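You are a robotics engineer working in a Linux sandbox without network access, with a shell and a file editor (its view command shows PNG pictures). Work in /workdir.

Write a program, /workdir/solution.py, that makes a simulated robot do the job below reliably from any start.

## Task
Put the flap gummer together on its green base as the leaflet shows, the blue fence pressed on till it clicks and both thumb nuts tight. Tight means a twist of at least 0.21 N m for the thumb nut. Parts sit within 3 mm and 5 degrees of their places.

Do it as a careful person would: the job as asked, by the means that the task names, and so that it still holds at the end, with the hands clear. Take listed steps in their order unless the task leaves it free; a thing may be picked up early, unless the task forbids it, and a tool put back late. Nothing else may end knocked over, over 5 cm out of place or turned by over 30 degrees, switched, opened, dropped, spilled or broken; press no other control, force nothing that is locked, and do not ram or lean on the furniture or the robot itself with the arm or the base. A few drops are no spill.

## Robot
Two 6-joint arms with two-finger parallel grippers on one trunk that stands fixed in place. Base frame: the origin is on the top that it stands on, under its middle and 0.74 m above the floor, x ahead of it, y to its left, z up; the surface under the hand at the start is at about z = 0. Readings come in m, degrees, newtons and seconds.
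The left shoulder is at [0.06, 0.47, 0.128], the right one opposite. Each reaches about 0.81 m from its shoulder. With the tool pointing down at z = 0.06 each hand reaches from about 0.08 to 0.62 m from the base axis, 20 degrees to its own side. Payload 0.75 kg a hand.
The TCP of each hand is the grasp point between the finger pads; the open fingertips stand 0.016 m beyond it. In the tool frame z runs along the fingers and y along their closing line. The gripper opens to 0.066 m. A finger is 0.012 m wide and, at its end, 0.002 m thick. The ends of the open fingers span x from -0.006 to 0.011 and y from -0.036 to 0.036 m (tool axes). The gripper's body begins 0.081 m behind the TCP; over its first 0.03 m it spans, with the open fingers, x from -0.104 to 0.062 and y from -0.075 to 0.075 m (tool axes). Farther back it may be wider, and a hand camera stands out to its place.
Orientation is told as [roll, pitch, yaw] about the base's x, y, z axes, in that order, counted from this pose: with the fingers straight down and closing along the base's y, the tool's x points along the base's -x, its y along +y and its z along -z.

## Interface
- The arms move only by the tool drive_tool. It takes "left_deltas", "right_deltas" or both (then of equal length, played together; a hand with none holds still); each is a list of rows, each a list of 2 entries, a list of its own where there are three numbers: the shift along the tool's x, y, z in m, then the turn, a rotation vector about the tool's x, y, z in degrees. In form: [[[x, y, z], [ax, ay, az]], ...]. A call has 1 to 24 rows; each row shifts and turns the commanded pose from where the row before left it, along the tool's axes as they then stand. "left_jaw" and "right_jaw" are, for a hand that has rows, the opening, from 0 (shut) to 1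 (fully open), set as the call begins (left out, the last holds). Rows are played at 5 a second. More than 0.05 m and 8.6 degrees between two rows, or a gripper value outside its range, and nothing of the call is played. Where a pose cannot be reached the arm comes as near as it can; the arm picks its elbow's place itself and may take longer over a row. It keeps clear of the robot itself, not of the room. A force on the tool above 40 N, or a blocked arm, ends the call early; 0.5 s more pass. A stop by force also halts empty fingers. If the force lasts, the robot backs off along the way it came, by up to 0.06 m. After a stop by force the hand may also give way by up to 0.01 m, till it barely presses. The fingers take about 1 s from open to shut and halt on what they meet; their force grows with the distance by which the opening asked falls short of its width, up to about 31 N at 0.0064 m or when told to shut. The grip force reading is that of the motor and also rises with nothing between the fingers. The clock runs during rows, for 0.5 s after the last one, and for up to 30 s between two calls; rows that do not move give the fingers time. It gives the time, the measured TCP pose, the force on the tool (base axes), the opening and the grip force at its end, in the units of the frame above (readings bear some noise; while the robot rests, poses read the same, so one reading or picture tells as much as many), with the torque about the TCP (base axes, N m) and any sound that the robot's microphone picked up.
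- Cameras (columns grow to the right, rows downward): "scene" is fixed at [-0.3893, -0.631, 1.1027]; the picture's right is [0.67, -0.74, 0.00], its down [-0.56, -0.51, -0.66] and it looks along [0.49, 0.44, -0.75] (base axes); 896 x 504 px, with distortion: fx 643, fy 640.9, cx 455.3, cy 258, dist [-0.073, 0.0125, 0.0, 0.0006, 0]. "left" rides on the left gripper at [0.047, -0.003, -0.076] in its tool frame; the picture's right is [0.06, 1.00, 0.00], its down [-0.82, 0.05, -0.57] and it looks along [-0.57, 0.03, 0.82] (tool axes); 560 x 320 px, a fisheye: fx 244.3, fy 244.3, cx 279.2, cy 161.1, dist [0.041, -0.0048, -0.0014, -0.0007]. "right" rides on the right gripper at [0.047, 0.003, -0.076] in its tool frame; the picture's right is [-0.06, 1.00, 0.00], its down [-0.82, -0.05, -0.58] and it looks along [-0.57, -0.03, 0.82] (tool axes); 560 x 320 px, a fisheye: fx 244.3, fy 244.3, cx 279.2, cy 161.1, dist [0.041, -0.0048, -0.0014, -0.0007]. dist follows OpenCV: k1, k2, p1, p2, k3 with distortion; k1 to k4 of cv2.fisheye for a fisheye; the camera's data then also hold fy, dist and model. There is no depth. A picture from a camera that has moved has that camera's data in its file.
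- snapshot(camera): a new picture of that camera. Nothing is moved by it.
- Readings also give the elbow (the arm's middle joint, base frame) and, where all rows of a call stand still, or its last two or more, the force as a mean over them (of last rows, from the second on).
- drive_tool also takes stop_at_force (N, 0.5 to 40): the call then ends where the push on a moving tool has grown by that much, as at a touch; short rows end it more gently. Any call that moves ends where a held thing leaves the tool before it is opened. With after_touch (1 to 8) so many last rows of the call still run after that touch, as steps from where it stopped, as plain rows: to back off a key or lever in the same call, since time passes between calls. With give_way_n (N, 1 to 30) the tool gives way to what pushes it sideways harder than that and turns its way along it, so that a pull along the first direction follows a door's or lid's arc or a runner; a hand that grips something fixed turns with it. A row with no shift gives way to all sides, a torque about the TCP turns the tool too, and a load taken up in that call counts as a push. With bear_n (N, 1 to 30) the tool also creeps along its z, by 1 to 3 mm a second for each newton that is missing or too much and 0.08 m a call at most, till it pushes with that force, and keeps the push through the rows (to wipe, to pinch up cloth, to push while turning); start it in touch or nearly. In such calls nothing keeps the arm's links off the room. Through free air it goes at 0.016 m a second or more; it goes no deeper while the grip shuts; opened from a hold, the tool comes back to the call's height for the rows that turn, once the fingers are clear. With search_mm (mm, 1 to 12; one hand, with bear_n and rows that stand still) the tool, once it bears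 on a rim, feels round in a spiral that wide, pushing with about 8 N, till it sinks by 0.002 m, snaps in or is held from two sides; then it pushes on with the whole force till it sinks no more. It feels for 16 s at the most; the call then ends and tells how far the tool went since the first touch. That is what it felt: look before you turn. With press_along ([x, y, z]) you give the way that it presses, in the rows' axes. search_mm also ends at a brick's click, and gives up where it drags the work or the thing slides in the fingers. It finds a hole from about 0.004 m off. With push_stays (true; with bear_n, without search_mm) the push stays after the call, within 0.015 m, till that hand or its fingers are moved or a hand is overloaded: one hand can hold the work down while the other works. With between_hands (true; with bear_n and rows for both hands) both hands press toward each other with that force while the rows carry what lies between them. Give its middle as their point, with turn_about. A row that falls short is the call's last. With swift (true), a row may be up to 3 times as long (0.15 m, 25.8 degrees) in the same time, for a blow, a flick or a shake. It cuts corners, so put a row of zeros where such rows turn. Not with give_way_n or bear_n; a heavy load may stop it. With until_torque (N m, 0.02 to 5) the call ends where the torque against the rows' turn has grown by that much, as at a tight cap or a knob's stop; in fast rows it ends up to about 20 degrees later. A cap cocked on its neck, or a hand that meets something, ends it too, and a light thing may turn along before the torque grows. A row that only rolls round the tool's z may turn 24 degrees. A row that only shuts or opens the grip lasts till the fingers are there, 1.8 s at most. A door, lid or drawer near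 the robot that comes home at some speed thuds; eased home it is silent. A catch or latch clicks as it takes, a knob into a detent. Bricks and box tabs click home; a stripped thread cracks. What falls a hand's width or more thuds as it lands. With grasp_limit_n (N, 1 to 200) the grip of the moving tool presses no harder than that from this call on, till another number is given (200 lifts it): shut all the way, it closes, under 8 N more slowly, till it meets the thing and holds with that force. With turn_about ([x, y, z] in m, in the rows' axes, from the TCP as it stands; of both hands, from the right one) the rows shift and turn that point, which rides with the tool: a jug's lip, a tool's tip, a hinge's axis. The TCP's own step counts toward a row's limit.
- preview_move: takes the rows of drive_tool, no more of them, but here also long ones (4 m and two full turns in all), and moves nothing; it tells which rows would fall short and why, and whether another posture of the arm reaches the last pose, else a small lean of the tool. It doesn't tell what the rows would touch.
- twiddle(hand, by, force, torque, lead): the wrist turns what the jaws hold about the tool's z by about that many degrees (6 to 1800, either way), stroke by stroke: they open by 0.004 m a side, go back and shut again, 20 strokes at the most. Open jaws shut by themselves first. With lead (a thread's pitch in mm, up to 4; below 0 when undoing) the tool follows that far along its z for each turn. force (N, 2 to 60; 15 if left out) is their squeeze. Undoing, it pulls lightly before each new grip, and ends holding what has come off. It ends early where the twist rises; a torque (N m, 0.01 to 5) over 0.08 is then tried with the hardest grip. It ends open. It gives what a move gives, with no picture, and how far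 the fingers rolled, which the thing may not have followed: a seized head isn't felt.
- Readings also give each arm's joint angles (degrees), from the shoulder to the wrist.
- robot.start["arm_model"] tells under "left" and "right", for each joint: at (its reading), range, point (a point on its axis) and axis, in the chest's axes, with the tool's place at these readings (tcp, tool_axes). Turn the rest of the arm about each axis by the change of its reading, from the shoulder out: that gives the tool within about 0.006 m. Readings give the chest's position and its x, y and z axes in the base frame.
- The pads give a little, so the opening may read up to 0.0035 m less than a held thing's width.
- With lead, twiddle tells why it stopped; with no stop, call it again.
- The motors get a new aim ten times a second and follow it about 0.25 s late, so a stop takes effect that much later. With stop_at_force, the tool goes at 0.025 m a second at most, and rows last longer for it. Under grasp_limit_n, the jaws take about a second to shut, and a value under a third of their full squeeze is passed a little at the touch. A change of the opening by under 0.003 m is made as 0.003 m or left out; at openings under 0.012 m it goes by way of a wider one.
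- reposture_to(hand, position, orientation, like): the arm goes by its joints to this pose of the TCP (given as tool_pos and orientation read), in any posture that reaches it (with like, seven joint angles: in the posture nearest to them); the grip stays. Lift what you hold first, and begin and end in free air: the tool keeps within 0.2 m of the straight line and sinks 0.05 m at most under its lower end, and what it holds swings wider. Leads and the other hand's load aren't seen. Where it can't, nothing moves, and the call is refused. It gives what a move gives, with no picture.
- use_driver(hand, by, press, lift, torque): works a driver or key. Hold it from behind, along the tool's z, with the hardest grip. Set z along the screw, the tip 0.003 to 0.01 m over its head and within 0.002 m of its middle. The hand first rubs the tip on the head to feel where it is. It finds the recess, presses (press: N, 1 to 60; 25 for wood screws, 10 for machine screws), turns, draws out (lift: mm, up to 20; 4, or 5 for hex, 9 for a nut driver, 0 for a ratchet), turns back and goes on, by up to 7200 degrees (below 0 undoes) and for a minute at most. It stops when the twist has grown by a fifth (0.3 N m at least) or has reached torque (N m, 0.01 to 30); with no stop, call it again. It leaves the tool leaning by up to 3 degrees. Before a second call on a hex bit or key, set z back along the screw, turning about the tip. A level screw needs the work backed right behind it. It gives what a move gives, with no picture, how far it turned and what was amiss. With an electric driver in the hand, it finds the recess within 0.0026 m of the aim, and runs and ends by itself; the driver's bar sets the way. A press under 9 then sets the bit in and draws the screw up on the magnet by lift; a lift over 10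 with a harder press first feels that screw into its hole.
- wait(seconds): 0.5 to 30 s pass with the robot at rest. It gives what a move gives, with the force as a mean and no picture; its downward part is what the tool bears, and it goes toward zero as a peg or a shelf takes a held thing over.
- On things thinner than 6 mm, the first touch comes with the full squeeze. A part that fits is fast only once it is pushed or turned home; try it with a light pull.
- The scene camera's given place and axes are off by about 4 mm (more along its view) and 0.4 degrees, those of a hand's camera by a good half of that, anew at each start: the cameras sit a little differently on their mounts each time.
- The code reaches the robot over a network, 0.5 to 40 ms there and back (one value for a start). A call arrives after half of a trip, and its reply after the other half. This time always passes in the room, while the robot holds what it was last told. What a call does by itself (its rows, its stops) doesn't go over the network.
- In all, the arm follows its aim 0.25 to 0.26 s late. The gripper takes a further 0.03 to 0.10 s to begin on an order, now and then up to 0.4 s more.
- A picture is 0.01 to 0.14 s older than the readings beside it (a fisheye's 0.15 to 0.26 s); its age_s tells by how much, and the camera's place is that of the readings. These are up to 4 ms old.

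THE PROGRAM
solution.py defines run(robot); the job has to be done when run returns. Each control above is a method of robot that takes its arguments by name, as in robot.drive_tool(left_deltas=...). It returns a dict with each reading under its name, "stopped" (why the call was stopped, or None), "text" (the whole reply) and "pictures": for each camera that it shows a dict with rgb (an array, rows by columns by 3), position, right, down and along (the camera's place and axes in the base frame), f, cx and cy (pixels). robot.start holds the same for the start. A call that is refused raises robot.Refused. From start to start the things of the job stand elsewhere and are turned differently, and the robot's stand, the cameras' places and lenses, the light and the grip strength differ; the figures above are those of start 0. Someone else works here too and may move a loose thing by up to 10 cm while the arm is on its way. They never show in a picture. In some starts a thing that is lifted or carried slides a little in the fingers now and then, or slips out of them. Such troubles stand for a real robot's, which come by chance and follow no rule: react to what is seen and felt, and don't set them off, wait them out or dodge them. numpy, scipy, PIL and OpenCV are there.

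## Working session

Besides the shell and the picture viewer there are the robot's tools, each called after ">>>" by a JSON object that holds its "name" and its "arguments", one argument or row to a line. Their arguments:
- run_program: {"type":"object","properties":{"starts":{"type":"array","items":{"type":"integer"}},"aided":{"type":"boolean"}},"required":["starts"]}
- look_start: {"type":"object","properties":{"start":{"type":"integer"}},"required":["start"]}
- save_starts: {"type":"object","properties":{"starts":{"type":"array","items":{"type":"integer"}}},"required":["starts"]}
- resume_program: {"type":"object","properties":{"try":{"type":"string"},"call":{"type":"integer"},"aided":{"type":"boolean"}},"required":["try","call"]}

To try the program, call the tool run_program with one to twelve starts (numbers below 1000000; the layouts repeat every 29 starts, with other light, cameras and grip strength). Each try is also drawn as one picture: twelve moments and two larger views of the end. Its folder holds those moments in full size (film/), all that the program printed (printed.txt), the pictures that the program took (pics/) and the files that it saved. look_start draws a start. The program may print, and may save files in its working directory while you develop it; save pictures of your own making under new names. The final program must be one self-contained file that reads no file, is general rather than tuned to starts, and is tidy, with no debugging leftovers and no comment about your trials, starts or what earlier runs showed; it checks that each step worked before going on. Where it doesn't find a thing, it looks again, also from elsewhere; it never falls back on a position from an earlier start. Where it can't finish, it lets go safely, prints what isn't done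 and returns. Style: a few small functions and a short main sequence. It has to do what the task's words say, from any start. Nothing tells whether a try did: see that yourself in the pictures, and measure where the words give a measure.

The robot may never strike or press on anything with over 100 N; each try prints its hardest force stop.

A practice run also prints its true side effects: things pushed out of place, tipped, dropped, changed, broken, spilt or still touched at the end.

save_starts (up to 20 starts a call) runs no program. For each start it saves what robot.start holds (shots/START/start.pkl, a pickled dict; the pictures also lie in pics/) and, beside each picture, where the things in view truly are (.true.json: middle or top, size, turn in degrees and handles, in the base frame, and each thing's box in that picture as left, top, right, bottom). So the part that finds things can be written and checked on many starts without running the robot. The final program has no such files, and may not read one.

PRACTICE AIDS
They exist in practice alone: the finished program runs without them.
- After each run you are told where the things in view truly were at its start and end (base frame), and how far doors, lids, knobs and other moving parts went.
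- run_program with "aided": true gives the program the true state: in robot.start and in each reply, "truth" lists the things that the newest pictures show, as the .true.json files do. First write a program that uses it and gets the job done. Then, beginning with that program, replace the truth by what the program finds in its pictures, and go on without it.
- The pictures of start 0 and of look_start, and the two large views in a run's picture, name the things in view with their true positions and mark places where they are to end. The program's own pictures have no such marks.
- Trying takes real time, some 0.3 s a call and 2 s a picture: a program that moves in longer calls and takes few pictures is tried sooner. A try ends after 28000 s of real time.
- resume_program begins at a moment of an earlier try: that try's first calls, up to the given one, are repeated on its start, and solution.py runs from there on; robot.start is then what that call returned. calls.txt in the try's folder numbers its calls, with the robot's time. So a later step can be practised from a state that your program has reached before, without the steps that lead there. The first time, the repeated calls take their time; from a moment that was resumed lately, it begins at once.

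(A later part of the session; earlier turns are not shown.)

>>> {"name": "run_program", "arguments": {
  "starts": [2,5,7,8,9,11,13,14],
  "aided": true
}}

```text
start 2: the program ran to its end; ended at 327 s after 173 calls; force stops 0; side effects: none; picture: runs/020_start2/film.png
truly, at the start (base frame, m): paste pan middle [0.418, 0.527, 0.011], turned 76.0 degrees; bearing block middle [0.1, 0.014, 0.018], turned -91.0 degrees; bearing block middle [0.15, 0.229, 0.018], turned 144.0 degrees; bearing block middle [0.168, -0.04, 0.018], turned -118.0 degrees; bearing block middle [0.412, -0.092, 0.018], turned 88.0 degrees; gumming roller middle [0.65, 0.426, 0.019], turned 49.0 degrees; rubber roller middle [0.263, 0.367, 0.018], turned -153.0 degrees; feed board middle [0.343, 0.667, 0.01], turned 22.0 degrees; delivery board middle [0.517, 0.565, 0.005], turned -96.0 degrees; bearing cap middle [0.484, -0.065, 0.008], turned -18.0 degrees; bearing cap middle [0.257, -0.007, 0.008], turned -99.0 degrees; tie bar middle [0.449, 0.299, 0.005], turned -107.0 degrees; paper fence middle [0.236, 0.072, 0.008], turned 4.0 degrees; thumb nut middle [0.154, 0.088, 0.008], turned -11.0 degrees; thumb nut middle [0.454, 0.067, 0.008], turned -129.0 degrees; roller rest middle [0.282, 0.485, 0.018], turned -90.0 degrees
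truly, at the end (base frame, m): paste pan middle [0.313, 0.199, 0.023], turned 90.0 degrees; bearing block middle [0.1, 0.014, 0.018], turned -91.0 degrees; bearing block middle [0.312, 0.272, 0.03], turned -90.0 degrees; bearing block middle [0.313, 0.128, 0.03], turned 90.0 degrees; bearing block middle [0.412, -0.092, 0.018], turned 88.0 degrees; rubber roller middle [0.263, 0.367, 0.018], turned -153.0 degrees; feed board middle [0.343, 0.667, 0.01], turned 22.0 degrees; delivery board middle [0.517, 0.565, 0.005], turned -96.0 degrees; bearing cap middle [0.484, -0.065, 0.008], turned -18.0 degrees; bearing cap middle [0.257, -0.007, 0.008], turned -99.0 degrees; tie bar middle [0.449, 0.299, 0.005], turned -107.0 degrees; paper fence middle [0.236, 0.072, 0.008], turned 4.0 degrees; thumb nut middle [0.154, 0.088, 0.008], turned -11.0 degrees; thumb nut middle [0.454, 0.067, 0.008], turned -129.0 degrees; letter a block middle [0.383, -0.42, 0.012], turned -88.0 degrees; letter e block middle [0.377, -0.355, 0.012], turned -92.0 degrees
 [-0.4 -0.3 37.4 | -0.0 0.2 -0.3] F [-1.7, -0.6, 1.6] 
 151    lowered 24 [-0.6 -0.4 23.5 | -0.0 0.2 -0.0] F [-0.1, -0.1, 2.7] 
 152    lowered 12 [-0.7 -0.4 11.8 | -0.1 0.2 -0.2] F [0.6, -0.4, 1.6] 
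 153    lowered 0 [-0.8 -0.4 0.3 | 0.1 0.3 -0.2] F [0.2, 1.5, 2.3] 
 154    lowered -2 [-0.7 -0.4 -0.3 | -0.0 -0.0 -0.1] F [-1.7, 0.1, 9.9] 
 159    base 0.80 535 [-0.5 -1.0 0.3 | -0.2 -0.1 -0.1]
 159   check base 0.80 part 0.81 0.78 92 [-0.1 -0.1 0.9 | 0.1 1.0 -0.1]
no hand can take the gumming roller
no hand can take the gumming roller
no hand can take the gumming roller
no hand can take the gumming roller
no hand can take the gumming roller
no hand can take the gumming roller
giving up on the gumming roller; not done: fill gumming roller, fill feed board, fill delivery board, fill paper fence, fill bearing block, fill bearing block, fill rubber roller, fill bearing cap, fill bearing cap, fill tie bar, fill thumb nut, fill thumb nut, tighten thumb nut, tighten thumb nut
                                                                                                                                                                                                                                                                                                                                                                                                                                                                                                                                                                                                                                                                                                                                                                                                                                                                                                                                                                                                                                                                                                                                                                                                                                                                                                                                                                                                                                                                                                                                                            cpu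 62 calls 173

start 5: the program ran to its end; ended at 957 s after 566 calls; force stops 0; side effects: none; picture: runs/020_start5/film.png
truly, at the start (base frame, m): paste pan middle [0.113, 0.293, 0.011], turned -31.0 degrees; bearing block middle [0.1, 0.035, 0.018], turned -115.0 degrees; bearing block middle [0.435, 0.07, 0.018], turned 96.0 degrees; bearing block middle [0.436, 0.01, 0.018], turned 72.0 degrees; bearing block middle [0.315, -0.145, 0.018], turned -163.0 degrees; gumming roller middle [0.223, 0.322, 0.03], turned -92.0 degrees; rubber roller middle [0.301, 0.226, 0.018], turned 1.0 degrees; feed board middle [0.301, 0.503, 0.01], turned 34.0 degrees; delivery board middle [0.383, 0.277, 0.005], turned -83.0 degrees; bearing cap middle [0.446, -0.166, 0.008], turned 140.0 degrees; bearing cap middle [0.076, -0.239, 0.008], turned 25.0 degrees; tie bar middle [0.463, 0.221, 0.005], turned -93.0 degrees; paper fence middle [0.357, -0.207, 0.008], turned -59.0 degrees; thumb nut middle [0.136, -0.114, 0.008], turned 0.0 degrees; thumb nut middle [0.257, -0.222, 0.008], turned 139.0 degrees; roller rest middle [0.259, 0.33, 0.018], turned -92.0 degrees
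truly, at the end (base frame, m): paste pan middle [0.263, 0.049, 0.023], turned -90.0 degrees; bearing block middle [0.262, -0.022, 0.067], turned 90.0 degrees; bearing block middle [0.261, 0.123, 0.03], turned 90.0 degrees; bearing block middle [0.262, 0.122, 0.069], turned -90.0 degrees; bearing block middle [0.262, -0.022, 0.03], turned 90.0 degrees; gumming roller middle [0.261, 0.06, 0.044], turned 90.0 degrees; rubber roller middle [0.263, 0.049, 0.081], turned -90.0 degrees; feed board middle [0.202, 0.05, 0.062], turned -90.0 degrees; delivery board middle [0.322, 0.05, 0.057], turned -90.0 degrees; bearing cap middle [0.246, 0.1, 0.083], turned -70.0 degrees; bearing cap middle [0.262, 0.122, 0.095], turned -90.0 degrees; tie bar middle [0.463, 0.221, 0.005], turned -93.0 degrees; paper fence middle [0.202, 0.108, 0.07], turned -90.0 degrees; thumb nut middle [0.136, -0.114, 0.008], turned 0.0 degrees; thumb nut middle [0.257, -0.222, 0.008], turned 139.0 degrees; letter f block middle [0.333, -0.44, 0.012], turned -92.0 degrees
0.7 | 0.6 -2.4 0.4] F [0.5, -1.6, -0.3] {'stopped': 'stopped in row 4 (left hand): it sank and bears again, or is held from two sides; the commanded pose is now the measured one', 'the left tool went since the first touch': [-0.001, -0.0007, -0.0169], 'stopped in row 4 (left hand)': 'it sank and bears again, or is held from two sides; the commanded pose is now the measured one'}
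 545    lowered 9 [0.1 0.2 8.5 | -0.2 0.0 0.1] F [0.2, -0.9, 1.6] 
 546    lowered -1 [0.3 -0.0 0.9 | -0.1 -0.1 -0.0] F [0.5, 0.5, 7.7] 
 551    base 0.77 572 [0.4 -0.3 0.3 | 0.1 -0.0 0.1]
 551   check base 0.77 part 0.46 0.95 57 [-0.2 0.6 1.3 | -0.2 0.2 -1.0]
no hand can take the bearing cap
no hand can take the bearing cap
no hand can take the bearing cap
no hand can take the bearing cap
no hand can take the bearing cap
no hand can take the bearing cap
giving up on the bearing cap; not done: fill bearing cap, fill tie bar, fill thumb nut, fill thumb nut, tighten thumb nut, tighten thumb nut
                                                                                                                                                                                                                                                                                                                                                                                                                                                                                                                                                                                                                                                                                                                                                                                                                                                                                                                                                                                                                                                                                                                                                                                                                                                                                                                                                                                                                                                                                                                                                            cpu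 184 calls 566

start 7: the program ran to its end; ended at 1106 s after 735 calls; force stops 0; side effects: none; picture: runs/020_start7/film.png
truly, at the start (base frame, m): paste pan middle [0.421, 0.19, 0.011], turned 169.0 degrees; bearing block middle [0.515, -0.298, 0.018], turned 48.0 degrees; bearing block middle [0.312, -0.108, 0.018], turned -119.0 degrees; bearing block middle [0.211, -0.124, 0.018], turned -78.0 degrees; bearing block middle [0.418, -0.105, 0.018], turned -156.0 degrees; gumming roller middle [0.089, 0.298, 0.019], turned 47.0 degrees; rubber roller middle [0.129, 0.01, 0.018], turned -42.0 degrees; feed board middle [0.279, 0.494, 0.01], turned 11.0 degrees; delivery board middle [0.531, 0.435, 0.005], turned -154.0 degrees; bearing cap middle [0.1, -0.103, 0.008], turned -99.0 degrees; bearing cap middle [0.458, 0.082, 0.008], turned -161.0 degrees; tie bar middle [0.511, 0.176, 0.005], turned -92.0 degrees; paper fence middle [0.367, -0.203, 0.008], turned 39.0 degrees; thumb nut middle [0.418, 0.014, 0.008], turned -143.0 degrees; thumb nut middle [0.471, -0.182, 0.008], turned -12.0 degrees; blue spacer middle [0.277, -0.365, 0.01], turned -89.0 degrees
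truly, at the end (base frame, m): paste pan middle [0.313, 0.049, 0.023], turned 90.0 degrees; bearing block middle [0.312, 0.122, 0.03], turned 90.0 degrees; bearing block middle [0.312, -0.022, 0.03], turned 90.0 degrees; bearing block middle [0.312, 0.122, 0.067], turned 90.0 degrees; bearing block middle [0.312, -0.022, 0.067], turned 90.0 degrees; gumming roller middle [0.312, 0.04, 0.044], turned -90.0 degrees; rubber roller middle [0.311, 0.05, 0.08], turned 90.0 degrees; feed board middle [0.252, 0.05, 0.062], turned -90.0 degrees; delivery board middle [0.372, 0.05, 0.057], turned -90.0 degrees; bearing cap middle [0.312, -0.022, 0.093], turned 90.0 degrees; bearing cap middle [0.312, 0.122, 0.093], turned 90.0 degrees; tie bar middle [0.331, 0.051, 0.106], turned -90.0 degrees; paper fence middle [0.252, 0.108, 0.07], turned -90.0 degrees; thumb nut middle [0.331, 0.122, 0.118], turned 94.0 degrees; thumb nut middle [0.331, -0.022, 0.118], turned 4.0 degrees; letter g block middle [0.377, -0.375, 0.012], turned -83.0 degrees
5    nut 0.77 [-0.2 0.3 3.1 | -0.0 -0.0 -0.0] aim [-0.7 -2.0 4.0 | -0.1 -0.3 0.0]
 698   stroke 140.0 0.11 0.0294 False
 701    base 0.84 553 [-2.4 0.2 -0.7 | 0.3 0.6 0.5]
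 701    nut 0.75 [-0.2 0.4 2.2 | -0.0 -0.0 -0.0] aim [0.2 2.1 1.2 | -0.4 -0.1 0.0]
 704   stroke 140.0 0.09 0.0292 False
 707    base 0.84 542 [-1.9 -1.3 -0.8 | 0.1 0.7 -0.1]
 707    nut 0.69 [-0.1 0.5 1.2 | -0.0 -0.0 -0.0] aim [0.1 -1.6 -0.2 | 0.3 0.4 0.0]
 709 !! drive_tool F [-0.7, -0.3, -0.5] {'stopped': 'stopped in row 18 (right hand): the torque grew by the amount asked; the commanded pose is now the measured one', 'stopped in row 18 (right hand)': 'the torque grew by the amount asked; the commanded pose is now the measured one'}
 709   stroke 115.0 -0.51 0.0294 True
 712    base 0.86 568 [-1.4 -0.1 -0.8 | 0.2 0.5 0.3]
 712    nut 0.79 [-0.2 0.4 0.2 | -0.0 -0.0 0.0] aim [-0.9 -1.9 1.9 | 0.1 -0.1 -0.0]
 726   twists [0.18 0.13 0.19 0.22 0.23 0.21 0.23 0.25 0.28 0.2  0.31 0.26] idle 0.04 w 0.03
                                                                                                                                                                                                                                                                                                                                                                                                                                                                                                                                                                                                                                                                                                                                                                                                                                                                                                                                                                                                                                                                                                                                                                                                                                                                                                                                                                                                                                                                                                                                                            cpu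 105 calls 735

start 8: the program ran to its end; ended at 349 s after 192 calls; force stops 0; side effects: none; picture: runs/020_start8/film.png
truly, at the start (base frame, m): paste pan middle [0.41, 0.5, 0.011], turned -32.0 degrees; bearing block middle [0.257, -0.199, 0.018], turned -37.0 degrees; bearing block middle [0.38, -0.097, 0.018], turned -124.0 degrees; bearing block middle [0.495, -0.263, 0.018], turned 111.0 degrees; bearing block middle [0.31, -0.303, 0.018], turned -103.0 degrees; gumming roller middle [0.063, 0.167, 0.019], turned 104.0 degrees; rubber roller middle [0.426, 0.15, 0.018], turned 138.0 degrees; feed board middle [0.485, 0.381, 0.01], turned 2.0 degrees; delivery board middle [0.593, 0.499, 0.005], turned -111.0 degrees; bearing cap middle [0.175, -0.219, 0.008], turned -80.0 degrees; bearing cap middle [0.345, -0.234, 0.008], turned -7.0 degrees; tie bar middle [0.442, 0.231, 0.005], turned -72.0 degrees; paper fence middle [0.149, 0.006, 0.008], turned -40.0 degrees; thumb nut middle [0.48, -0.194, 0.008], turned -163.0 degrees; thumb nut middle [0.258, -0.116, 0.008], turned -137.0 degrees; roller rest middle [0.282, 0.335, 0.018], turned -90.0 degrees
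truly, at the end (base frame, m): paste pan middle [0.311, 0.05, 0.023], turned -90.0 degrees; bearing block middle [0.257, -0.199, 0.018], turned -37.0 degrees; bearing block middle [0.312, 0.123, 0.03], turned 90.0 degrees; bearing block middle [0.495, -0.263, 0.018], turned 111.0 degrees; bearing block middle [0.312, -0.022, 0.03], turned 90.0 degrees; gumming roller middle [0.063, 0.167, 0.019], turned 104.0 degrees; rubber roller middle [0.426, 0.15, 0.018], turned 138.0 degrees; feed board middle [0.485, 0.381, 0.01], turned 2.0 degrees; delivery board middle [0.593, 0.499, 0.005], turned -111.0 degrees; bearing cap middle [0.175, -0.219, 0.008], turned -80.0 degrees; bearing cap middle [0.345, -0.234, 0.008], turned -7.0 degrees; tie bar middle [0.442, 0.231, 0.005], turned -72.0 degrees; paper fence middle [0.149, 0.006, 0.008], turned -40.0 degrees; thumb nut middle [0.48, -0.194, 0.008], turned -163.0 degrees; thumb nut middle [0.258, -0.116, 0.008], turned -137.0 degrees; letter g block middle [0.377, -0.375, 0.012], turned -83.0 degrees
.2] 
 168    lowered 100 [-0.1 -1.3 100.1 | -0.1 0.2 -0.1] F [3.9, 8.2, 0.3] 
 169    lowered 88 [0.2 -1.1 94.5 | 0.1 -0.2 -0.0] F [0.2, 1.1, 12.8] 
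 170       bear 6 {'search_mm': 3} F [1.1, -0.4, 1.0] 
 170   caught 0 [0.3 -1.1 7.4 | -0.5 -0.1 -0.2] F [1.1, -0.4, 1.0] 
 171    lowered -1 [0.4 -1.1 -0.2 | 0.1 -0.2 -0.2] F [-1.3, -2.3, 8.0] 
 176    base 0.76 511 [0.5 0.4 2.1 | 0.1 -0.1 -0.1]
 176   check base 0.76 part 0.77 0.67 81 [-1.9 0.0 -0.5 | 0.2 1.8 -0.2]
no hand can take the gumming roller
no hand can take the gumming roller
no hand can take the gumming roller
no hand can take the gumming roller
no hand can take the gumming roller
no hand can take the gumming roller
giving up on the gumming roller; not done: fill gumming roller, fill feed board, fill delivery board, fill paper fence, fill bearing block, fill bearing block, fill rubber roller, fill bearing cap, fill bearing cap, fill tie bar, fill thumb nut, fill thumb nut, tighten thumb nut, tighten thumb nut
                                                                                                                                                                                                                                                                                                                                                                                                                                                                                                                                                                                                                                                                                                                                                                                                                                                                                                                                                                                                                                                                                                                                                                                                                                                                                                                                                                                                                                                                                                                                                            cpu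 62 calls 192

start 9: the program ran to its end; ended at 1157 s after 780 calls; force stops 2, the hardest at 60 N; side effects: none; picture: runs/020_start9/film.png
truly, at the start (base frame, m): paste pan middle [0.059, 0.133, 0.011], turned 101.0 degrees; bearing block middle [0.485, -0.28, 0.018], turned 91.0 degrees; bearing block middle [0.281, -0.156, 0.018], turned 108.0 degrees; bearing block middle [0.352, -0.225, 0.018], turned -80.0 degrees; bearing block middle [0.456, -0.175, 0.018], turned -106.0 degrees; gumming roller middle [0.4, 0.247, 0.019], turned -5.0 degrees; rubber roller middle [0.404, 0.406, 0.018], turned 108.0 degrees; feed board middle [0.545, 0.42, 0.01], turned 82.0 degrees; delivery board middle [0.514, 0.541, 0.005], turned -173.0 degrees; bearing cap middle [0.461, -0.02, 0.008], turned 0.0 degrees; bearing cap middle [0.285, -0.285, 0.008], turned -61.0 degrees; tie bar middle [0.443, 0.207, 0.005], turned -97.0 degrees; paper fence middle [0.513, -0.12, 0.008], turned -14.0 degrees; thumb nut middle [0.217, -0.101, 0.008], turned -35.0 degrees; thumb nut middle [0.16, -0.169, 0.008], turned -135.0 degrees; roller rest middle [0.282, 0.338, 0.018], turned -89.0 degrees
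truly, at the end (base frame, m): paste pan middle [0.313, 0.05, 0.023], turned 90.0 degrees; bearing block middle [0.313, -0.022, 0.03], turned 90.0 degrees; bearing block middle [0.312, 0.123, 0.03], turned -90.0 degrees; bearing block middle [0.312, 0.123, 0.067], turned -90.0 degrees; bearing block middle [0.312, -0.022, 0.067], turned 90.0 degrees; gumming roller middle [0.313, 0.042, 0.044], turned -90.0 degrees; rubber roller middle [0.313, 0.05, 0.08], turned 90.0 degrees; feed board middle [0.252, 0.05, 0.062], turned -90.0 degrees; delivery board middle [0.372, 0.05, 0.057], turned -90.0 degrees; bearing cap middle [0.312, 0.123, 0.093], turned -90.0 degrees; bearing cap middle [0.312, -0.022, 0.093], turned 90.0 degrees; tie bar middle [0.331, 0.05, 0.106], turned -90.0 degrees; paper fence middle [0.253, 0.108, 0.07], turned 90.0 degrees; thumb nut middle [0.331, 0.122, 0.118], turned 154.0 degrees; thumb nut middle [0.331, -0.022, 0.118], turned -71.0 degrees; letter f block middle [0.383, -0.44, 0.012], turned -92.0 degrees
pose is now the measured one', 'stops so far': '2, the hardest at 60 N', 'stopped in row 7 (right hand)': 'the force on the tool passed its limit at 41 N (the readings are from after the stop); the commanded pose is now the measured one'}
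the right arm stopped: stopped in row 7 (right hand): the force on the tool passed its limit at 41 N (the readings are from after the stop); the commanded pose is now the measured one
 750 MOVE tighten nut right score 0 turn
 755    base 0.83 666 [1.1 -0.1 0.3 | -0.0 -0.1 -0.0]
 755    nut 0.87 [0.2 0.7 0.5 | -0.0 0.0 -0.0] aim [-0.4 -1.6 32.7 | -0.1 -0.2 0.0]
 757    base 0.84 649 [0.7 -0.1 0.1 | 0.0 -0.2 -0.0]
 757    nut 0.85 [-0.1 0.5 -0.2 | -0.0 0.0 0.0] aim [-0.8 0.6 23.8 | -0.2 -0.4 0.0]
 759    base 0.85 554 [0.7 -0.3 0.1 | 0.0 -0.1 -0.1]
 759    nut 0.78 [-0.1 0.3 -0.4 | -0.0 -0.0 0.0] aim [0.4 0.2 -0.1 | 0.0 0.1 0.0]
 772   twists [ 0.18  0.12  0.06  0.18  0.36  0.32  0.34  0.28  0.1   0.14  0.2  -0.11] idle 0.065 w 0.0288
                                                                                                                                                                                                                                                                                                                                                                                                                                                                                                                                                                                                                                                                                                                                                                                                                                                                                                                                                                                                                                                                                                                                                                                                                                                                                                                                                                                                                                                                                                                                                            cpu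 122 calls 780

start 11: the program ran to its end; ended at 2014 s after 809 calls; force stops 0; side effects: none; picture: runs/020_start11/film.png
truly, at the start (base frame, m): paste pan middle [0.475, -0.008, 0.011], turned 110.0 degrees; bearing block middle [0.266, -0.127, 0.018], turned 53.0 degrees; bearing block middle [0.121, 0.012, 0.018], turned 69.0 degrees; bearing block middle [0.2, -0.217, 0.018], turned -25.0 degrees; bearing block middle [0.391, -0.159, 0.018], turned -10.0 degrees; gumming roller middle [0.076, 0.273, 0.021], turned -9.0 degrees; rubber roller middle [0.635, 0.36, 0.018], turned 116.0 degrees; feed board middle [0.25, 0.488, 0.01], turned -178.0 degrees; delivery board middle [0.518, 0.352, 0.005], turned -85.0 degrees; bearing cap middle [0.467, 0.115, 0.008], turned -44.0 degrees; bearing cap middle [0.436, -0.217, 0.008], turned 84.0 degrees; tie bar middle [0.383, 0.296, 0.005], turned 109.0 degrees; paper fence middle [0.364, -0.078, 0.008], turned -95.0 degrees; thumb nut middle [0.277, -0.221, 0.008], turned -161.0 degrees; thumb nut middle [0.057, -0.141, 0.008], turned 73.0 degrees; roller rest middle [0.225, 0.279, 0.018], turned -114.0 degrees
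truly, at the end (base frame, m): paste pan middle [0.312, 0.049, 0.023], turned 90.0 degrees; bearing block middle [0.312, -0.022, 0.069], turned -90.0 degrees; bearing block middle [0.313, 0.122, 0.03], turned 90.0 degrees; bearing block middle [0.313, -0.022, 0.03], turned 90.0 degrees; bearing block middle [0.313, 0.115, 0.069], turned -69.0 degrees; gumming roller middle [0.313, 0.04, 0.044], turned -90.0 degrees; rubber roller middle [0.308, 0.525, 0.018], turned 110.0 degrees; feed board middle [0.252, 0.05, 0.062], turned -90.0 degrees; delivery board middle [0.372, 0.05, 0.057], turned -90.0 degrees; bearing cap middle [0.467, 0.115, 0.008], turned -44.0 degrees; bearing cap middle [0.436, -0.217, 0.008], turned 84.0 degrees; tie bar middle [0.383, 0.296, 0.005], turned 109.0 degrees; paper fence middle [0.253, 0.108, 0.07], turned -90.0 degrees; thumb nut middle [0.277, -0.221, 0.008], turned -161.0 degrees; thumb nut middle [0.057, -0.141, 0.008], turned 73.0 degrees; letter f block middle [0.383, -0.44, 0.012], turned -92.0 degrees
.0 | -0.1 0.7 2.1] F [-6.5, 6.9, 14.2] 
 791       bear 6 {'search_mm': 4} F [-9.1, 14.6, 8.3] {'the left tool went since the first touch': [-0.0014, 0.0026, 0.0]}
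 791   caught 4 [4.4 -1.1 7.4 | -0.1 -0.6 1.7] F [-9.1, 14.6, 8.3] {'the left tool went since the first touch': [-0.0014, 0.0026, 0.0]}
 793   caught 5 [-2.1 -3.2 7.0 | 0.3 -0.1 0.0] F [-9.5, 17.3, 14.2] 
 794       bear 6 {'search_mm': 3} F [-0.5, 1.1, 2.1] {'the left tool went since the first touch': [-0.0024, 0.0057, 0.0002]}
 794   caught 6 [3.6 -0.6 7.3 | -0.1 0.9 0.5] F [-0.5, 1.1, 2.1] {'the left tool went since the first touch': [-0.0024, 0.0057, 0.0002]}
the rubber roller does not go onto its guides
giving up on the rubber roller; not done: fill rubber roller, fill bearing cap, fill bearing cap, fill tie bar, fill thumb nut, fill thumb nut, tighten thumb nut, tighten thumb nut
 801    held 0.76 161 [0.9 -0.0 -0.3 | 0.0 4.2 0.8]
 803    lowered -1 [0.4 -1.1 -1.0 | -0.2 -0.1 0.1] F [-1.9, -1.0, 7.2] 
                                                                                                                                                                                                                                                                                                                                                                                                                                                                                                                                                                                                                                                                                                                                                                                                                                                                                                                                                                                                                                                                                                                                                                                                                                                                                                                                                                                                                                                                                                                                                            cpu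 96 calls 809

start 13: the program ran to its end; ended at 1158 s after 771 calls; force stops 0; side effects: none; picture: runs/020_start13/film.png
truly, at the start (base frame, m): paste pan middle [0.289, 0.502, 0.011], turned 97.0 degrees; bearing block middle [0.109, -0.112, 0.018], turned -64.0 degrees; bearing block middle [0.116, 0.075, 0.018], turned 73.0 degrees; bearing block middle [0.498, 0.061, 0.018], turned -50.0 degrees; bearing block middle [0.345, -0.126, 0.018], turned 118.0 degrees; gumming roller middle [0.105, 0.207, 0.019], turned 117.0 degrees; rubber roller middle [0.412, 0.183, 0.018], turned -77.0 degrees; feed board middle [0.446, 0.406, 0.01], turned -58.0 degrees; delivery board middle [0.598, 0.436, 0.005], turned 64.0 degrees; bearing cap middle [0.472, -0.195, 0.008], turned 81.0 degrees; bearing cap middle [0.487, -0.292, 0.008], turned -98.0 degrees; tie bar middle [0.452, 0.191, 0.005], turned -62.0 degrees; paper fence middle [0.217, -0.252, 0.008], turned 41.0 degrees; thumb nut middle [0.464, -0.021, 0.008], turned 119.0 degrees; thumb nut middle [0.406, -0.321, 0.008], turned -57.0 degrees; roller rest middle [0.282, 0.335, 0.018], turned -90.0 degrees
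truly, at the end (base frame, m): paste pan middle [0.312, 0.05, 0.023], turned 90.0 degrees; bearing block middle [0.312, 0.122, 0.067], turned -90.0 degrees; bearing block middle [0.311, 0.122, 0.03], turned -90.0 degrees; bearing block middle [0.312, -0.022, 0.067], turned -90.0 degrees; bearing block middle [0.312, -0.022, 0.03], turned -90.0 degrees; gumming roller middle [0.311, 0.041, 0.044], turned -90.0 degrees; rubber roller middle [0.312, 0.05, 0.08], turned 90.0 degrees; feed board middle [0.252, 0.05, 0.062], turned -90.0 degrees; delivery board middle [0.372, 0.051, 0.057], turned 90.0 degrees; bearing cap middle [0.312, -0.022, 0.093], turned -90.0 degrees; bearing cap middle [0.312, 0.122, 0.093], turned 90.0 degrees; tie bar middle [0.331, 0.05, 0.106], turned 90.0 degrees; paper fence middle [0.252, 0.108, 0.07], turned -90.0 degrees; thumb nut middle [0.331, -0.022, 0.118], turned -87.0 degrees; thumb nut middle [0.331, 0.122, 0.118], turned -52.0 degrees; letter g block middle [0.377, -0.375, 0.012], turned -83.0 degrees
2 | -0.1 -0.4 -0.1]
 729    nut 0.74 [-0.2 -0.4 0.7 | 0.0 -0.0 -0.0] aim [2.7 -0.2 3.6 | -0.1 0.1 -0.0]
 736   twists [0.01 0.02 0.01 0.04 0.05] idle 0.05499999999999999 w 0.0299
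 737   stroke 139.0 0.1 0.0299 False
 740    base 0.79 548 [-0.9 -0.6 -0.4 | -0.1 -0.3 0.4]
 740    nut 0.73 [0.1 -0.1 0.0 | -0.0 0.0 -0.0] aim [-2.7 0.2 0.7 | -0.1 -0.2 0.0]
 747   twists [0.06 0.04 0.06 0.03 0.08] idle 0.05499999999999999 w 0.0302
 748 !! drive_tool F [0.0, 2.5, 0.8] {'stopped': 'stopped in row 17 (right hand): the torque grew by the amount asked; the commanded pose is now the measured one', 'stopped in row 17 (right hand)': 'the torque grew by the amount asked; the commanded pose is now the measured one'}
 748   stroke 129.0 -0.21 0.0294 True
 751    base 0.79 539 [-0.5 -0.3 -0.3 | -0.1 -0.3 0.3]
 751    nut 0.71 [-0.1 -0.2 -0.9 | 0.0 -0.0 0.0] aim [-1.3 0.1 1.8 | -0.5 -0.4 0.0]
 762   twists [0.34 0.32 0.26 0.2  0.14 0.05 0.22 0.34 0.38] idle 0.05499999999999999 w 0.0295
                                                                                                                                                                                                                                                                                                                                                                                                                                                                                                                                                                                                                                                                                                                                                                                                                                                                                                                                                                                                                                                                                                                                                                                                                                                                                                                                                                                                                                                                                                                                                            cpu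 120 calls 771

start 14: the program ran to its end; ended at 1234 s after 817 calls; force stops 0; side effects: none; picture: runs/020_start14/film.png
truly, at the start (base frame, m): paste pan middle [0.123, 0.103, 0.011], turned 105.0 degrees; bearing block middle [0.508, -0.026, 0.018], turned 17.0 degrees; bearing block middle [0.393, -0.29, 0.018], turned -148.0 degrees; bearing block middle [0.3, -0.27, 0.018], turned -83.0 degrees; bearing block middle [0.485, -0.153, 0.018], turned -55.0 degrees; gumming roller middle [0.149, 0.305, 0.019], turned -96.0 degrees; rubber roller middle [0.618, 0.243, 0.018], turned -173.0 degrees; feed board middle [0.307, 0.466, 0.01], turned -66.0 degrees; delivery board middle [0.538, 0.355, 0.005], turned 29.0 degrees; bearing cap middle [0.367, -0.362, 0.008], turned 67.0 degrees; bearing cap middle [0.278, -0.192, 0.008], turned 171.0 degrees; tie bar middle [0.436, 0.162, 0.005], turned -66.0 degrees; paper fence middle [0.099, -0.132, 0.008], turned 130.0 degrees; thumb nut middle [0.361, -0.208, 0.008], turned -19.0 degrees; thumb nut middle [0.17, -0.068, 0.008], turned 108.0 degrees; roller rest middle [0.282, 0.285, 0.018], turned -90.0 degrees
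truly, at the end (base frame, m): paste pan middle [0.312, 0.0, 0.023], turned 90.0 degrees; bearing block middle [0.312, -0.072, 0.067], turned 90.0 degrees; bearing block middle [0.312, -0.072, 0.03], turned 90.0 degrees; bearing block middle [0.312, 0.072, 0.03], turned 90.0 degrees; bearing block middle [0.313, 0.072, 0.067], turned 90.0 degrees; gumming roller middle [0.312, -0.009, 0.044], turned -90.0 degrees; rubber roller middle [0.313, 0.0, 0.08], turned 90.0 degrees; feed board middle [0.252, 0.0, 0.062], turned -90.0 degrees; delivery board middle [0.372, 0.0, 0.057], turned 90.0 degrees; bearing cap middle [0.313, -0.072, 0.093], turned -90.0 degrees; bearing cap middle [0.313, 0.072, 0.093], turned -90.0 degrees; tie bar middle [0.331, 0.0, 0.106], turned 90.0 degrees; paper fence middle [0.251, 0.058, 0.07], turned -90.0 degrees; thumb nut middle [0.331, -0.072, 0.118], turned 48.0 degrees; thumb nut middle [0.331, 0.072, 0.118], turned -100.0 degrees; letter g block middle [0.377, -0.425, 0.012], turned -83.0 degrees
    base 0.75 509 [-0.7 -1.0 -0.2 | 0.3 -0.1 0.1]
 784    nut 0.81 [0.1 0.3 2.5 | 0.0 -0.0 -0.0] aim [-1.3 -1.3 -2.2 | 0.4 0.3 0.0]
 787   stroke 140.0 0.1 0.0294 False
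 790    base 0.77 536 [-0.5 0.6 -0.0 | 0.4 -0.1 0.1]
 790    nut 0.72 [-0.1 0.3 1.3 | -0.0 -0.0 0.0] aim [2.8 -1.5 4.1 | -0.3 -0.0 0.0]
 793   stroke 139.0 0.09 0.0294 False
 796    base 0.74 506 [-0.5 1.0 0.1 | 0.6 -0.1 0.1]
 796    nut 0.82 [0.3 0.2 0.8 | 0.1 -0.0 0.0] aim [-1.3 -0.5 -4.3 | 0.3 0.3 0.0]
 799 !! drive_tool F [0.4, 2.1, 1.4] {'stopped': 'stopped in row 18 (right hand): the torque grew by the amount asked; the commanded pose is now the measured one', 'stopped in row 18 (right hand)': 'the torque grew by the amount asked; the commanded pose is now the measured one'}
 799   stroke 113.0 -0.32 0.0294 True
 802    base 0.74 504 [-0.6 0.5 -0.2 | 0.3 -0.1 0.1]
 802    nut 0.73 [0.4 0.1 0.2 | 0.0 0.0 0.0] aim [0.3 0.1 2.4 | -0.3 -0.6 0.0]
 808   twists [0.22 0.17 0.28 0.47] idle 0.05 w 0.0294
                                                                                                                                                                                                                                                                                                                                                                                                                                                                                                                                                                                                                                                                                                                                                                                                                                                                                                                                                                                                                                                                                                                                                                                                                                                                                                                                                                                                                                                                                                                                                            cpu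 129 calls 817
```

```bash
cd /workdir && python ins.py 020_start2 020_start5 020_start7 020_start8 020_start9 | cut -c1-260
```

```text
== 020_start2
63 pan l -2.0 seat ^ ^ ^ d(-1.5,-0.8) S c(0.5,1.0,0.5) v0.2 | base 0.87 part 1.00 0.81 114 [-0.7 -0.6 0.4 | -0.2 0.2 0.2]
90 bloc l -1.7 seat ^ ^ d(-0.1,-1.0) v94.8 S c(0.2,-1.7,62.7) v0.0 | base 0.85 part 0.79 0.72 90 [-0.7 0.0 0.4 | -0.0 1.3 -0.7]
125 bloc l -2.5 seat ^ ^ d(-0.1,-0.7) v94.8 S c(-0.2,-0.6,60.5) v-0.3 | base 0.80 part 0.81 0.78 92 [-0.1 -0.1 0.9 | 0.1 1.0 -0.1]
   *** no hand can take the gumming roller
   *** no hand can take the gumming roller
   *** no hand can take the gumming roller
   *** no hand can take the gumming roller
   *** no hand can take the gumming roller
   *** no hand can take the gumming roller
   *** giving up on the gumming roller; not done: fill gumming roller, fill feed board, fill delivery board, fill pap
   *** cpu 62 calls 173
== 020_start5
58 pan l -2.0 seat
   *** the left arm stopped: stopped in row 7 (left hand): the held thing left the tool; the commanded pose is now th
74 pan l -2.0 seat ^ ^ ^ d(-1.3,-0.0) v4.6 S c(0.4,0.4,0.1) v-0.1 | base 0.91 part 1.00 0.85 113 [-1.0 -0.6 0.1 | 0.2 0.3 -0.1]
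102 bloc l -1.7 seat ^ ^ d(0.4,-0.7) v95.5 S c(-0.2,-1.3,64.5) v0.3 | base 0.90 part 0.81 0.83 95 [0.1 -0.1 0.6 | -0.1 0.5 -0.4]
134 bloc r -1.7 seat ^ ^ d(0.0,0.4) v95.2 S c(0.9,0.1,55.5) v0.2 | base 0.80 part 0.82 0.75 88 [-1.6 -0.2 -0.7 | 0.1 1.8 0.2]
167 gumm l -0.0 seat ^ ^ ^ d(-0.1,-0.7) v-0.3 | base 0.82 part 0.49 0.49 51 [-1.1 -0.4 -0.6 | 0.0 0.0 0.5]
195 feed l -0.0 seat ^ ^ d(0.2,0.1) v-1.5 | base 0.88 part 0.76 0.79 175 [-0.1 -0.2 1.8 | 0.0 -2.3 -0.4]
221 rubb l -6.7 relay v-2.3
240 deli l -0.0 seat ^ ^ d(0.1,-0.1) v-0.7 | base 0.85 part 0.99 0.97 230 [0.1 -0.5 0.2 | 0.0 0.6 0.2]
265 fenc r -6.1 relay v-1.5
288 fenc l -2.7 seat ^ ^ d(0.6,0.7) v-3.1 <snap> b8 | base 0.78 part 1.00 0.93 139 [-0.0 -0.1 -0.3 | 0.0 -0.1 -0.1]
315 bloc l -1.0 seat ^ ^ d(0.6,-0.1) v57.9 S c(0.4,0.2,1.4) v1.4 S c(-0.0,0.3,1.0) v0.9 | base 0.80 part 0.62 0.72 126 [-0.4 -0.8 2.3 | -1.0 0.2 -0.3]
347 bloc l -7.7 relay v-2.5
371 bloc r -0.0 seat ^ ^ d(-0.1,-0.2) v-0.7 | base 0.79 part 0.91 0.58 169 [0.4 -0.2 0.9 | -1.0 -0.5 0.3]
407 rubb l -0.0 seat ^ ^ d(0.3,0.2) v1.0 | base 0.71 part 0.65 0.95 136 [-0.2 -0.1 0.2 | 0.1 0.4 0.1]
433 cap r -5.1 relay v-0.8
455 cap l -1.1 seat ^ ^ d(0.7,-0.1) v1.8 S c(0.2,0.3,1.4) v1.4 | base 0.72 part 0.26 0.74 38 [0.9 -4.3 -0.0 | -0.6 -0.1 0.5] | base 0.70 part 0.24 0.68 32 [1.3 -1.6 1.7 | -0.4 0.0 -5.3] | base 0.78 part 0.30 0.66 36 [0.6 5.6 -0.4 | 2.0 0.2 0.5]
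   *** the bearing cap does not sit right
490 cap l -1.0 seat
   *** the bearing cap is not where it was
499 cap r -10.0 relay v1.4
521 cap l -1.0 seat ^ ^ d(1.7,-1.0) v42.6 S c(-0.0,1.8,40.4) v38.9 S c(0.6,1.0,20.7) v0.9 | base 0.77 part 0.46 0.95 57 [-0.2 0.6 1.3 | -0.2 0.2 -1.0]
   *** no hand can take the bearing cap
   *** no hand can take the bearing cap
   *** no hand can take the bearing cap
   *** no hand can take the bearing cap
   *** no hand can take the bearing cap
   *** no hand can take the bearing cap
   *** giving up on the bearing cap; not done: fill bearing cap, fill tie bar, fill thumb nut, fill thumb nut, tighte
   *** cpu 184 calls 566
== 020_start7
62 nut l -6.1 relay v-2.6
84 pan l -2.0 seat ^ ^ ^ d(0.8,0.7) v2.3 S c(-2.2,-1.0,0.8) v1.1 | base 0.89 part 1.00 0.83 109 [-0.8 -0.7 0.2 | -0.1 0.6 -0.1]
115 bloc r -5.9 relay v-0.3
142 bloc l -1.7 seat ^ ^ d(-0.1,0.1) v1.1 | base 0.86 part 0.82 0.75 96 [-0.0 -0.2 0.2 | 0.1 0.6 -0.1]
176 bloc r -1.7 seat ^ ^ d(0.1,0.5) v94.5 S c(-0.1,0.6,69.6) v0.1 | base 0.83 part 0.80 0.77 95 [-0.1 -0.2 0.4 | 0.1 0.8 0.1]
213 gumm l -0.7 seat ^ ^ d(-1.0,-0.7) v0.5 | base 0.85 part 0.82 0.72 60 [1.2 0.4 -0.3 | -0.0 0.3 -0.1]
240 feed l -0.0 seat ^ ^ d(0.1,0.6) v-1.8 | base 0.85 part 0.72 0.80 172 [-0.1 -0.6 1.4 | -0.1 -2.5 -0.5]
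265 deli l -0.0 seat ^ ^ d(-0.1,0.4) v-0.2 | base 0.83 part 1.00 0.97 234 [-0.1 -0.2 0.5 | 0.2 0.5 0.0]
291 fenc r -5.0 relay v-2.6
314 fenc l -0.6 seat ^ ^ d(-0.5,0.2) v-1.4 <snap> v-2.8 | base 0.83 part 0.90 0.91 125 [0.6 -0.2 -0.2 | -0.1 -0.1 -0.1]
341 bloc r -6.1 relay v-0.4
362 bloc l -1.1 seat ^ ^ d(0.1,0.4) v58.7 S c(0.3,-0.1,10.8) v0.2 | base 0.80 part 0.70 0.78 85 [-0.5 0.3 1.3 | 0.1 -0.1 -0.1]
390 bloc r -0.8 seat ^ ^ ^ d(0.4,1.3) v76.5 S c(0.2,-0.9,3.4) v-1.1 | base 0.80 part 0.94 0.58 107 [1.2 -0.5 1.0 | 0.0 -0.5 -0.4]
420 rubb l -1.7 seat ^ ^ d(-0.1,1.0) v0.5 | base 0.73 part 0.67 0.95 141 [-0.0 0.0 0.0 | -0.2 0.2 0.1]
446 cap l -1.2 seat ^ ^ d(0.4,0.2) v0.2 | base 0.80 part 0.38 0.94 46 [0.3 0.0 0.1 | 0.0 0.0 0.2]
471 cap r -4.6 seat ^ ^ d(-0.1,0.0) v-0.3 | base 0.88 part 0.69 0.94 76 [-0.1 0.4 0.4 | -0.5 0.0 0.4]
502 bar l -0.0 seat ^ ^ d(0.3,0.5) v1.4 S c(-0.5,0.2,0.3) v0.3 | base 0.94 part 0.98 0.82 180 [-1.0 -0.8 0.7 | 0.2 -1.2 -0.1]
530 nut l -0.0 seat ^ ^ d(0.1,-0.6) v-0.0 | base 0.77 part 0.80 0.87 75 [-0.4 -0.4 0.9 | 0.3 0.4 -0.8]
555 nut r -0.8 seat ^ ^ d(-0.4,0.6) v-0.0 | base 0.78 part 0.87 0.85 86 [-0.3 0.8 0.8 | -0.1 0.6 1.0]
586 tigh l 0 turn 7.2 7.9 8.0, 7.0, 6.0, 4.7, 4.3, 3.0, 2.3, 1.0! 0.3 [0.18 0.16 0.34 0.46] idle 0.045000000000000005 w 0.0294
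656 tigh r 0 turn 8.3 8.3 8.0, 6.6, 5.7, 4.9, 4.2, 3.1, 2.2, 1.2! 0.2 [0.18 0.13 0.19 0.22 0.23 0.21 0.23 0.25 0.28 0.2 0.31 0.26] idle 0.04 w 0.03
   *** cpu 105 calls 735
== 020_start8
63 pan l -2.0 seat ^ ^ ^ d(0.4,0.8) v5.4 S c(-1.4,-0.4,-0.3) | base 0.88 part 1.00 0.78 110 [-0.4 0.8 -0.2 | 0.1 0.6 -0.1]
91 bloc r -6.1 relay v-0.3
111 bloc l -2.7 seat ^ ^ d(-1.0,-0.8) v-0.4 | base 0.89 part 0.82 0.81 74 [-0.0 -0.1 -0.2 | -0.1 -0.7 0.2]
148 bloc r -1.7 seat WIDE ^ ^ d(0.1,-0.3) v94.5 S c(0.3,-1.1,7.4) v-0.2 | base 0.76 part 0.77 0.67 81 [-1.9 0.0 -0.5 | 0.2 1.8 -0.2]
   *** no hand can take the gumming roller
   *** no hand can take the gumming roller
   *** no hand can take the gumming roller
   *** no hand can take the gumming roller
   *** no hand can take the gumming roller
   *** no hand can take the gumming roller
   *** giving up on the gumming roller; not done: fill gumming roller, fill feed board, fill delivery board, fill pap
   *** cpu 62 calls 192
== 020_start9
62 pan l -22.8 relay v-1.9
82 pan l -2.0 seat ^ ^ ^ d(-1.5,-0.4) v1.6 S c(0.8,0.0,0.5) | base 0.78 part 1.00 0.87 108 [0.1 -0.7 0.3 | -0.2 -0.4 -0.2]
108 bloc r -6.7 relay v0.8
131 bloc l -2.6 seat ^ ^ d(-0.8,0.2) v0.4 | base 0.89 part 0.77 0.92 30 [0.3 0.1 0.9 | -0.0 -0.0 0.1]
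169 bloc r -1.7 seat ^ ^ d(-0.6,0.4) v0.9 | base 0.82 part 0.79 0.75 89 [-0.7 0.5 -0.5 | -0.1 1.6 -0.1]
204 gumm l -0.0 seat ^ ^ d(-1.1,0.1) v4.4 S c(0.0,0.9,-0.7) v-0.5 | base 0.82 part 0.81 0.74 53 [-0.0 0.6 -0.3 | 0.1 0.4 0.2]
233 feed l -0.0 seat ^ ^ d(-0.2,0.1) v-1.4 | base 0.85 part 0.77 0.77 172 [-0.0 -0.5 2.0 | -0.2 -2.9 -0.7]
259 deli l -0.0 seat ^ ^ d(0.4,0.3) v0.1 | base 0.80 part 0.99 0.97 227 [-0.1 -0.7 -0.5 | 0.3 0.2 0.1]
284 fenc r -7.5 relay v-1.4
307 fenc l -2.1 seat ^ ^ d(-0.0,1.3) v-2.6 <snap> b8 | base 0.79 part 1.00 0.93 136 [-0.1 -0.0 -0.7 | -0.2 -0.5 -0.0]
334 bloc r -5.6 relay v-0.8
356 bloc l -0.5 seat ^ ^ d(-0.4,-0.2) v58.8 S c(1.3,0.5,0.3) v0.8 | base 0.75 part 0.63 0.68 72 [-0.7 0.3 1.6 | 0.2 -0.1 -0.7]
389 bloc r -1.0 seat ^ ^ d(0.3,1.4) v59.1 S c(0.3,1.4,15.3) v0.6 | base 0.83 part 0.96 0.57 101 [0.9 0.3 0.6 | -0.4 -0.8 -0.0]
422 rubb l -0.0 seat ^ ^ d(1.0,0.4) v0.4 | base 0.75 part 0.63 0.93 132 [-1.1 -0.3 -0.7 | 0.2 -1.1 -0.1]
449 cap l -4.1 seat ^ ^ d(0.3,-0.2) v42.0 S c(-0.2,0.1,22.2) v22.1 S c(-1.3,1.5,0.1) v0.2 | base 0.79 part 0.36 0.93 41 [-0.1 0.3 1.1 | -0.1 -0.1 -0.2]
477 cap r -3.4 seat ^ ^ d(-0.2,0.5) v1.6 S c(-0.9,1.2,0.1) | base 0.80 part 0.75 0.91 69 [-0.7 -0.1 -0.8 | -0.2 -1.1 0.4]
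506 bar l -0.0 seat ^ ^ d(0.8,0.4) v-0.2 | base 0.64 part 0.96 0.85 172 [-1.0 0.6 -0.7 | 0.1 -0.8 0.3]
536 nut l -5.7 relay v-1.9
558 nut l -0.0 seat ^ ^ d(-0.8,-0.2) v-0.4 | base 0.72 part 0.85 0.87 76 [-0.4 -0.3 1.1 | 0.8 0.1 -0.4]
581 nut r -1.3 seat ^ ^ d(0.6,-0.1) v-0.0 | base 0.84 part 0.87 0.82 83 [-0.2 1.0 1.1 | -0.4 0.1 0.6]
611 tigh l 0 turn 6.8 7.7 7.9, 6.9, 5.9, 5.0, 4.5, 3.1, 2.5, 1.1, 0.6 [0.17 0.28 0.32 0.26 0.09 0.03 0.14 0.22 0.14 0.09 0.42 0.03] idle 0.049999999999999996 w 0.0195
688 tigh r 0 turn 7.6 7.8 7.6, 6.5, 5.6, 4.1, 3.6, 2.5, 1.7, 0.9! -0.1
   *** the right arm stopped: stopped in row 7 (right hand): the force on the tool passed its limit at 41 N (the read
750 tigh r 0 turn 0.5 -0.2 -0.4 [ 0.18 0.12 0.06 0.18 0.36 0.32 0.34 0.28 0.1 0.14 0.2 -0.11] idle 0.065 w 0.0288
   *** cpu 122 calls 780
```

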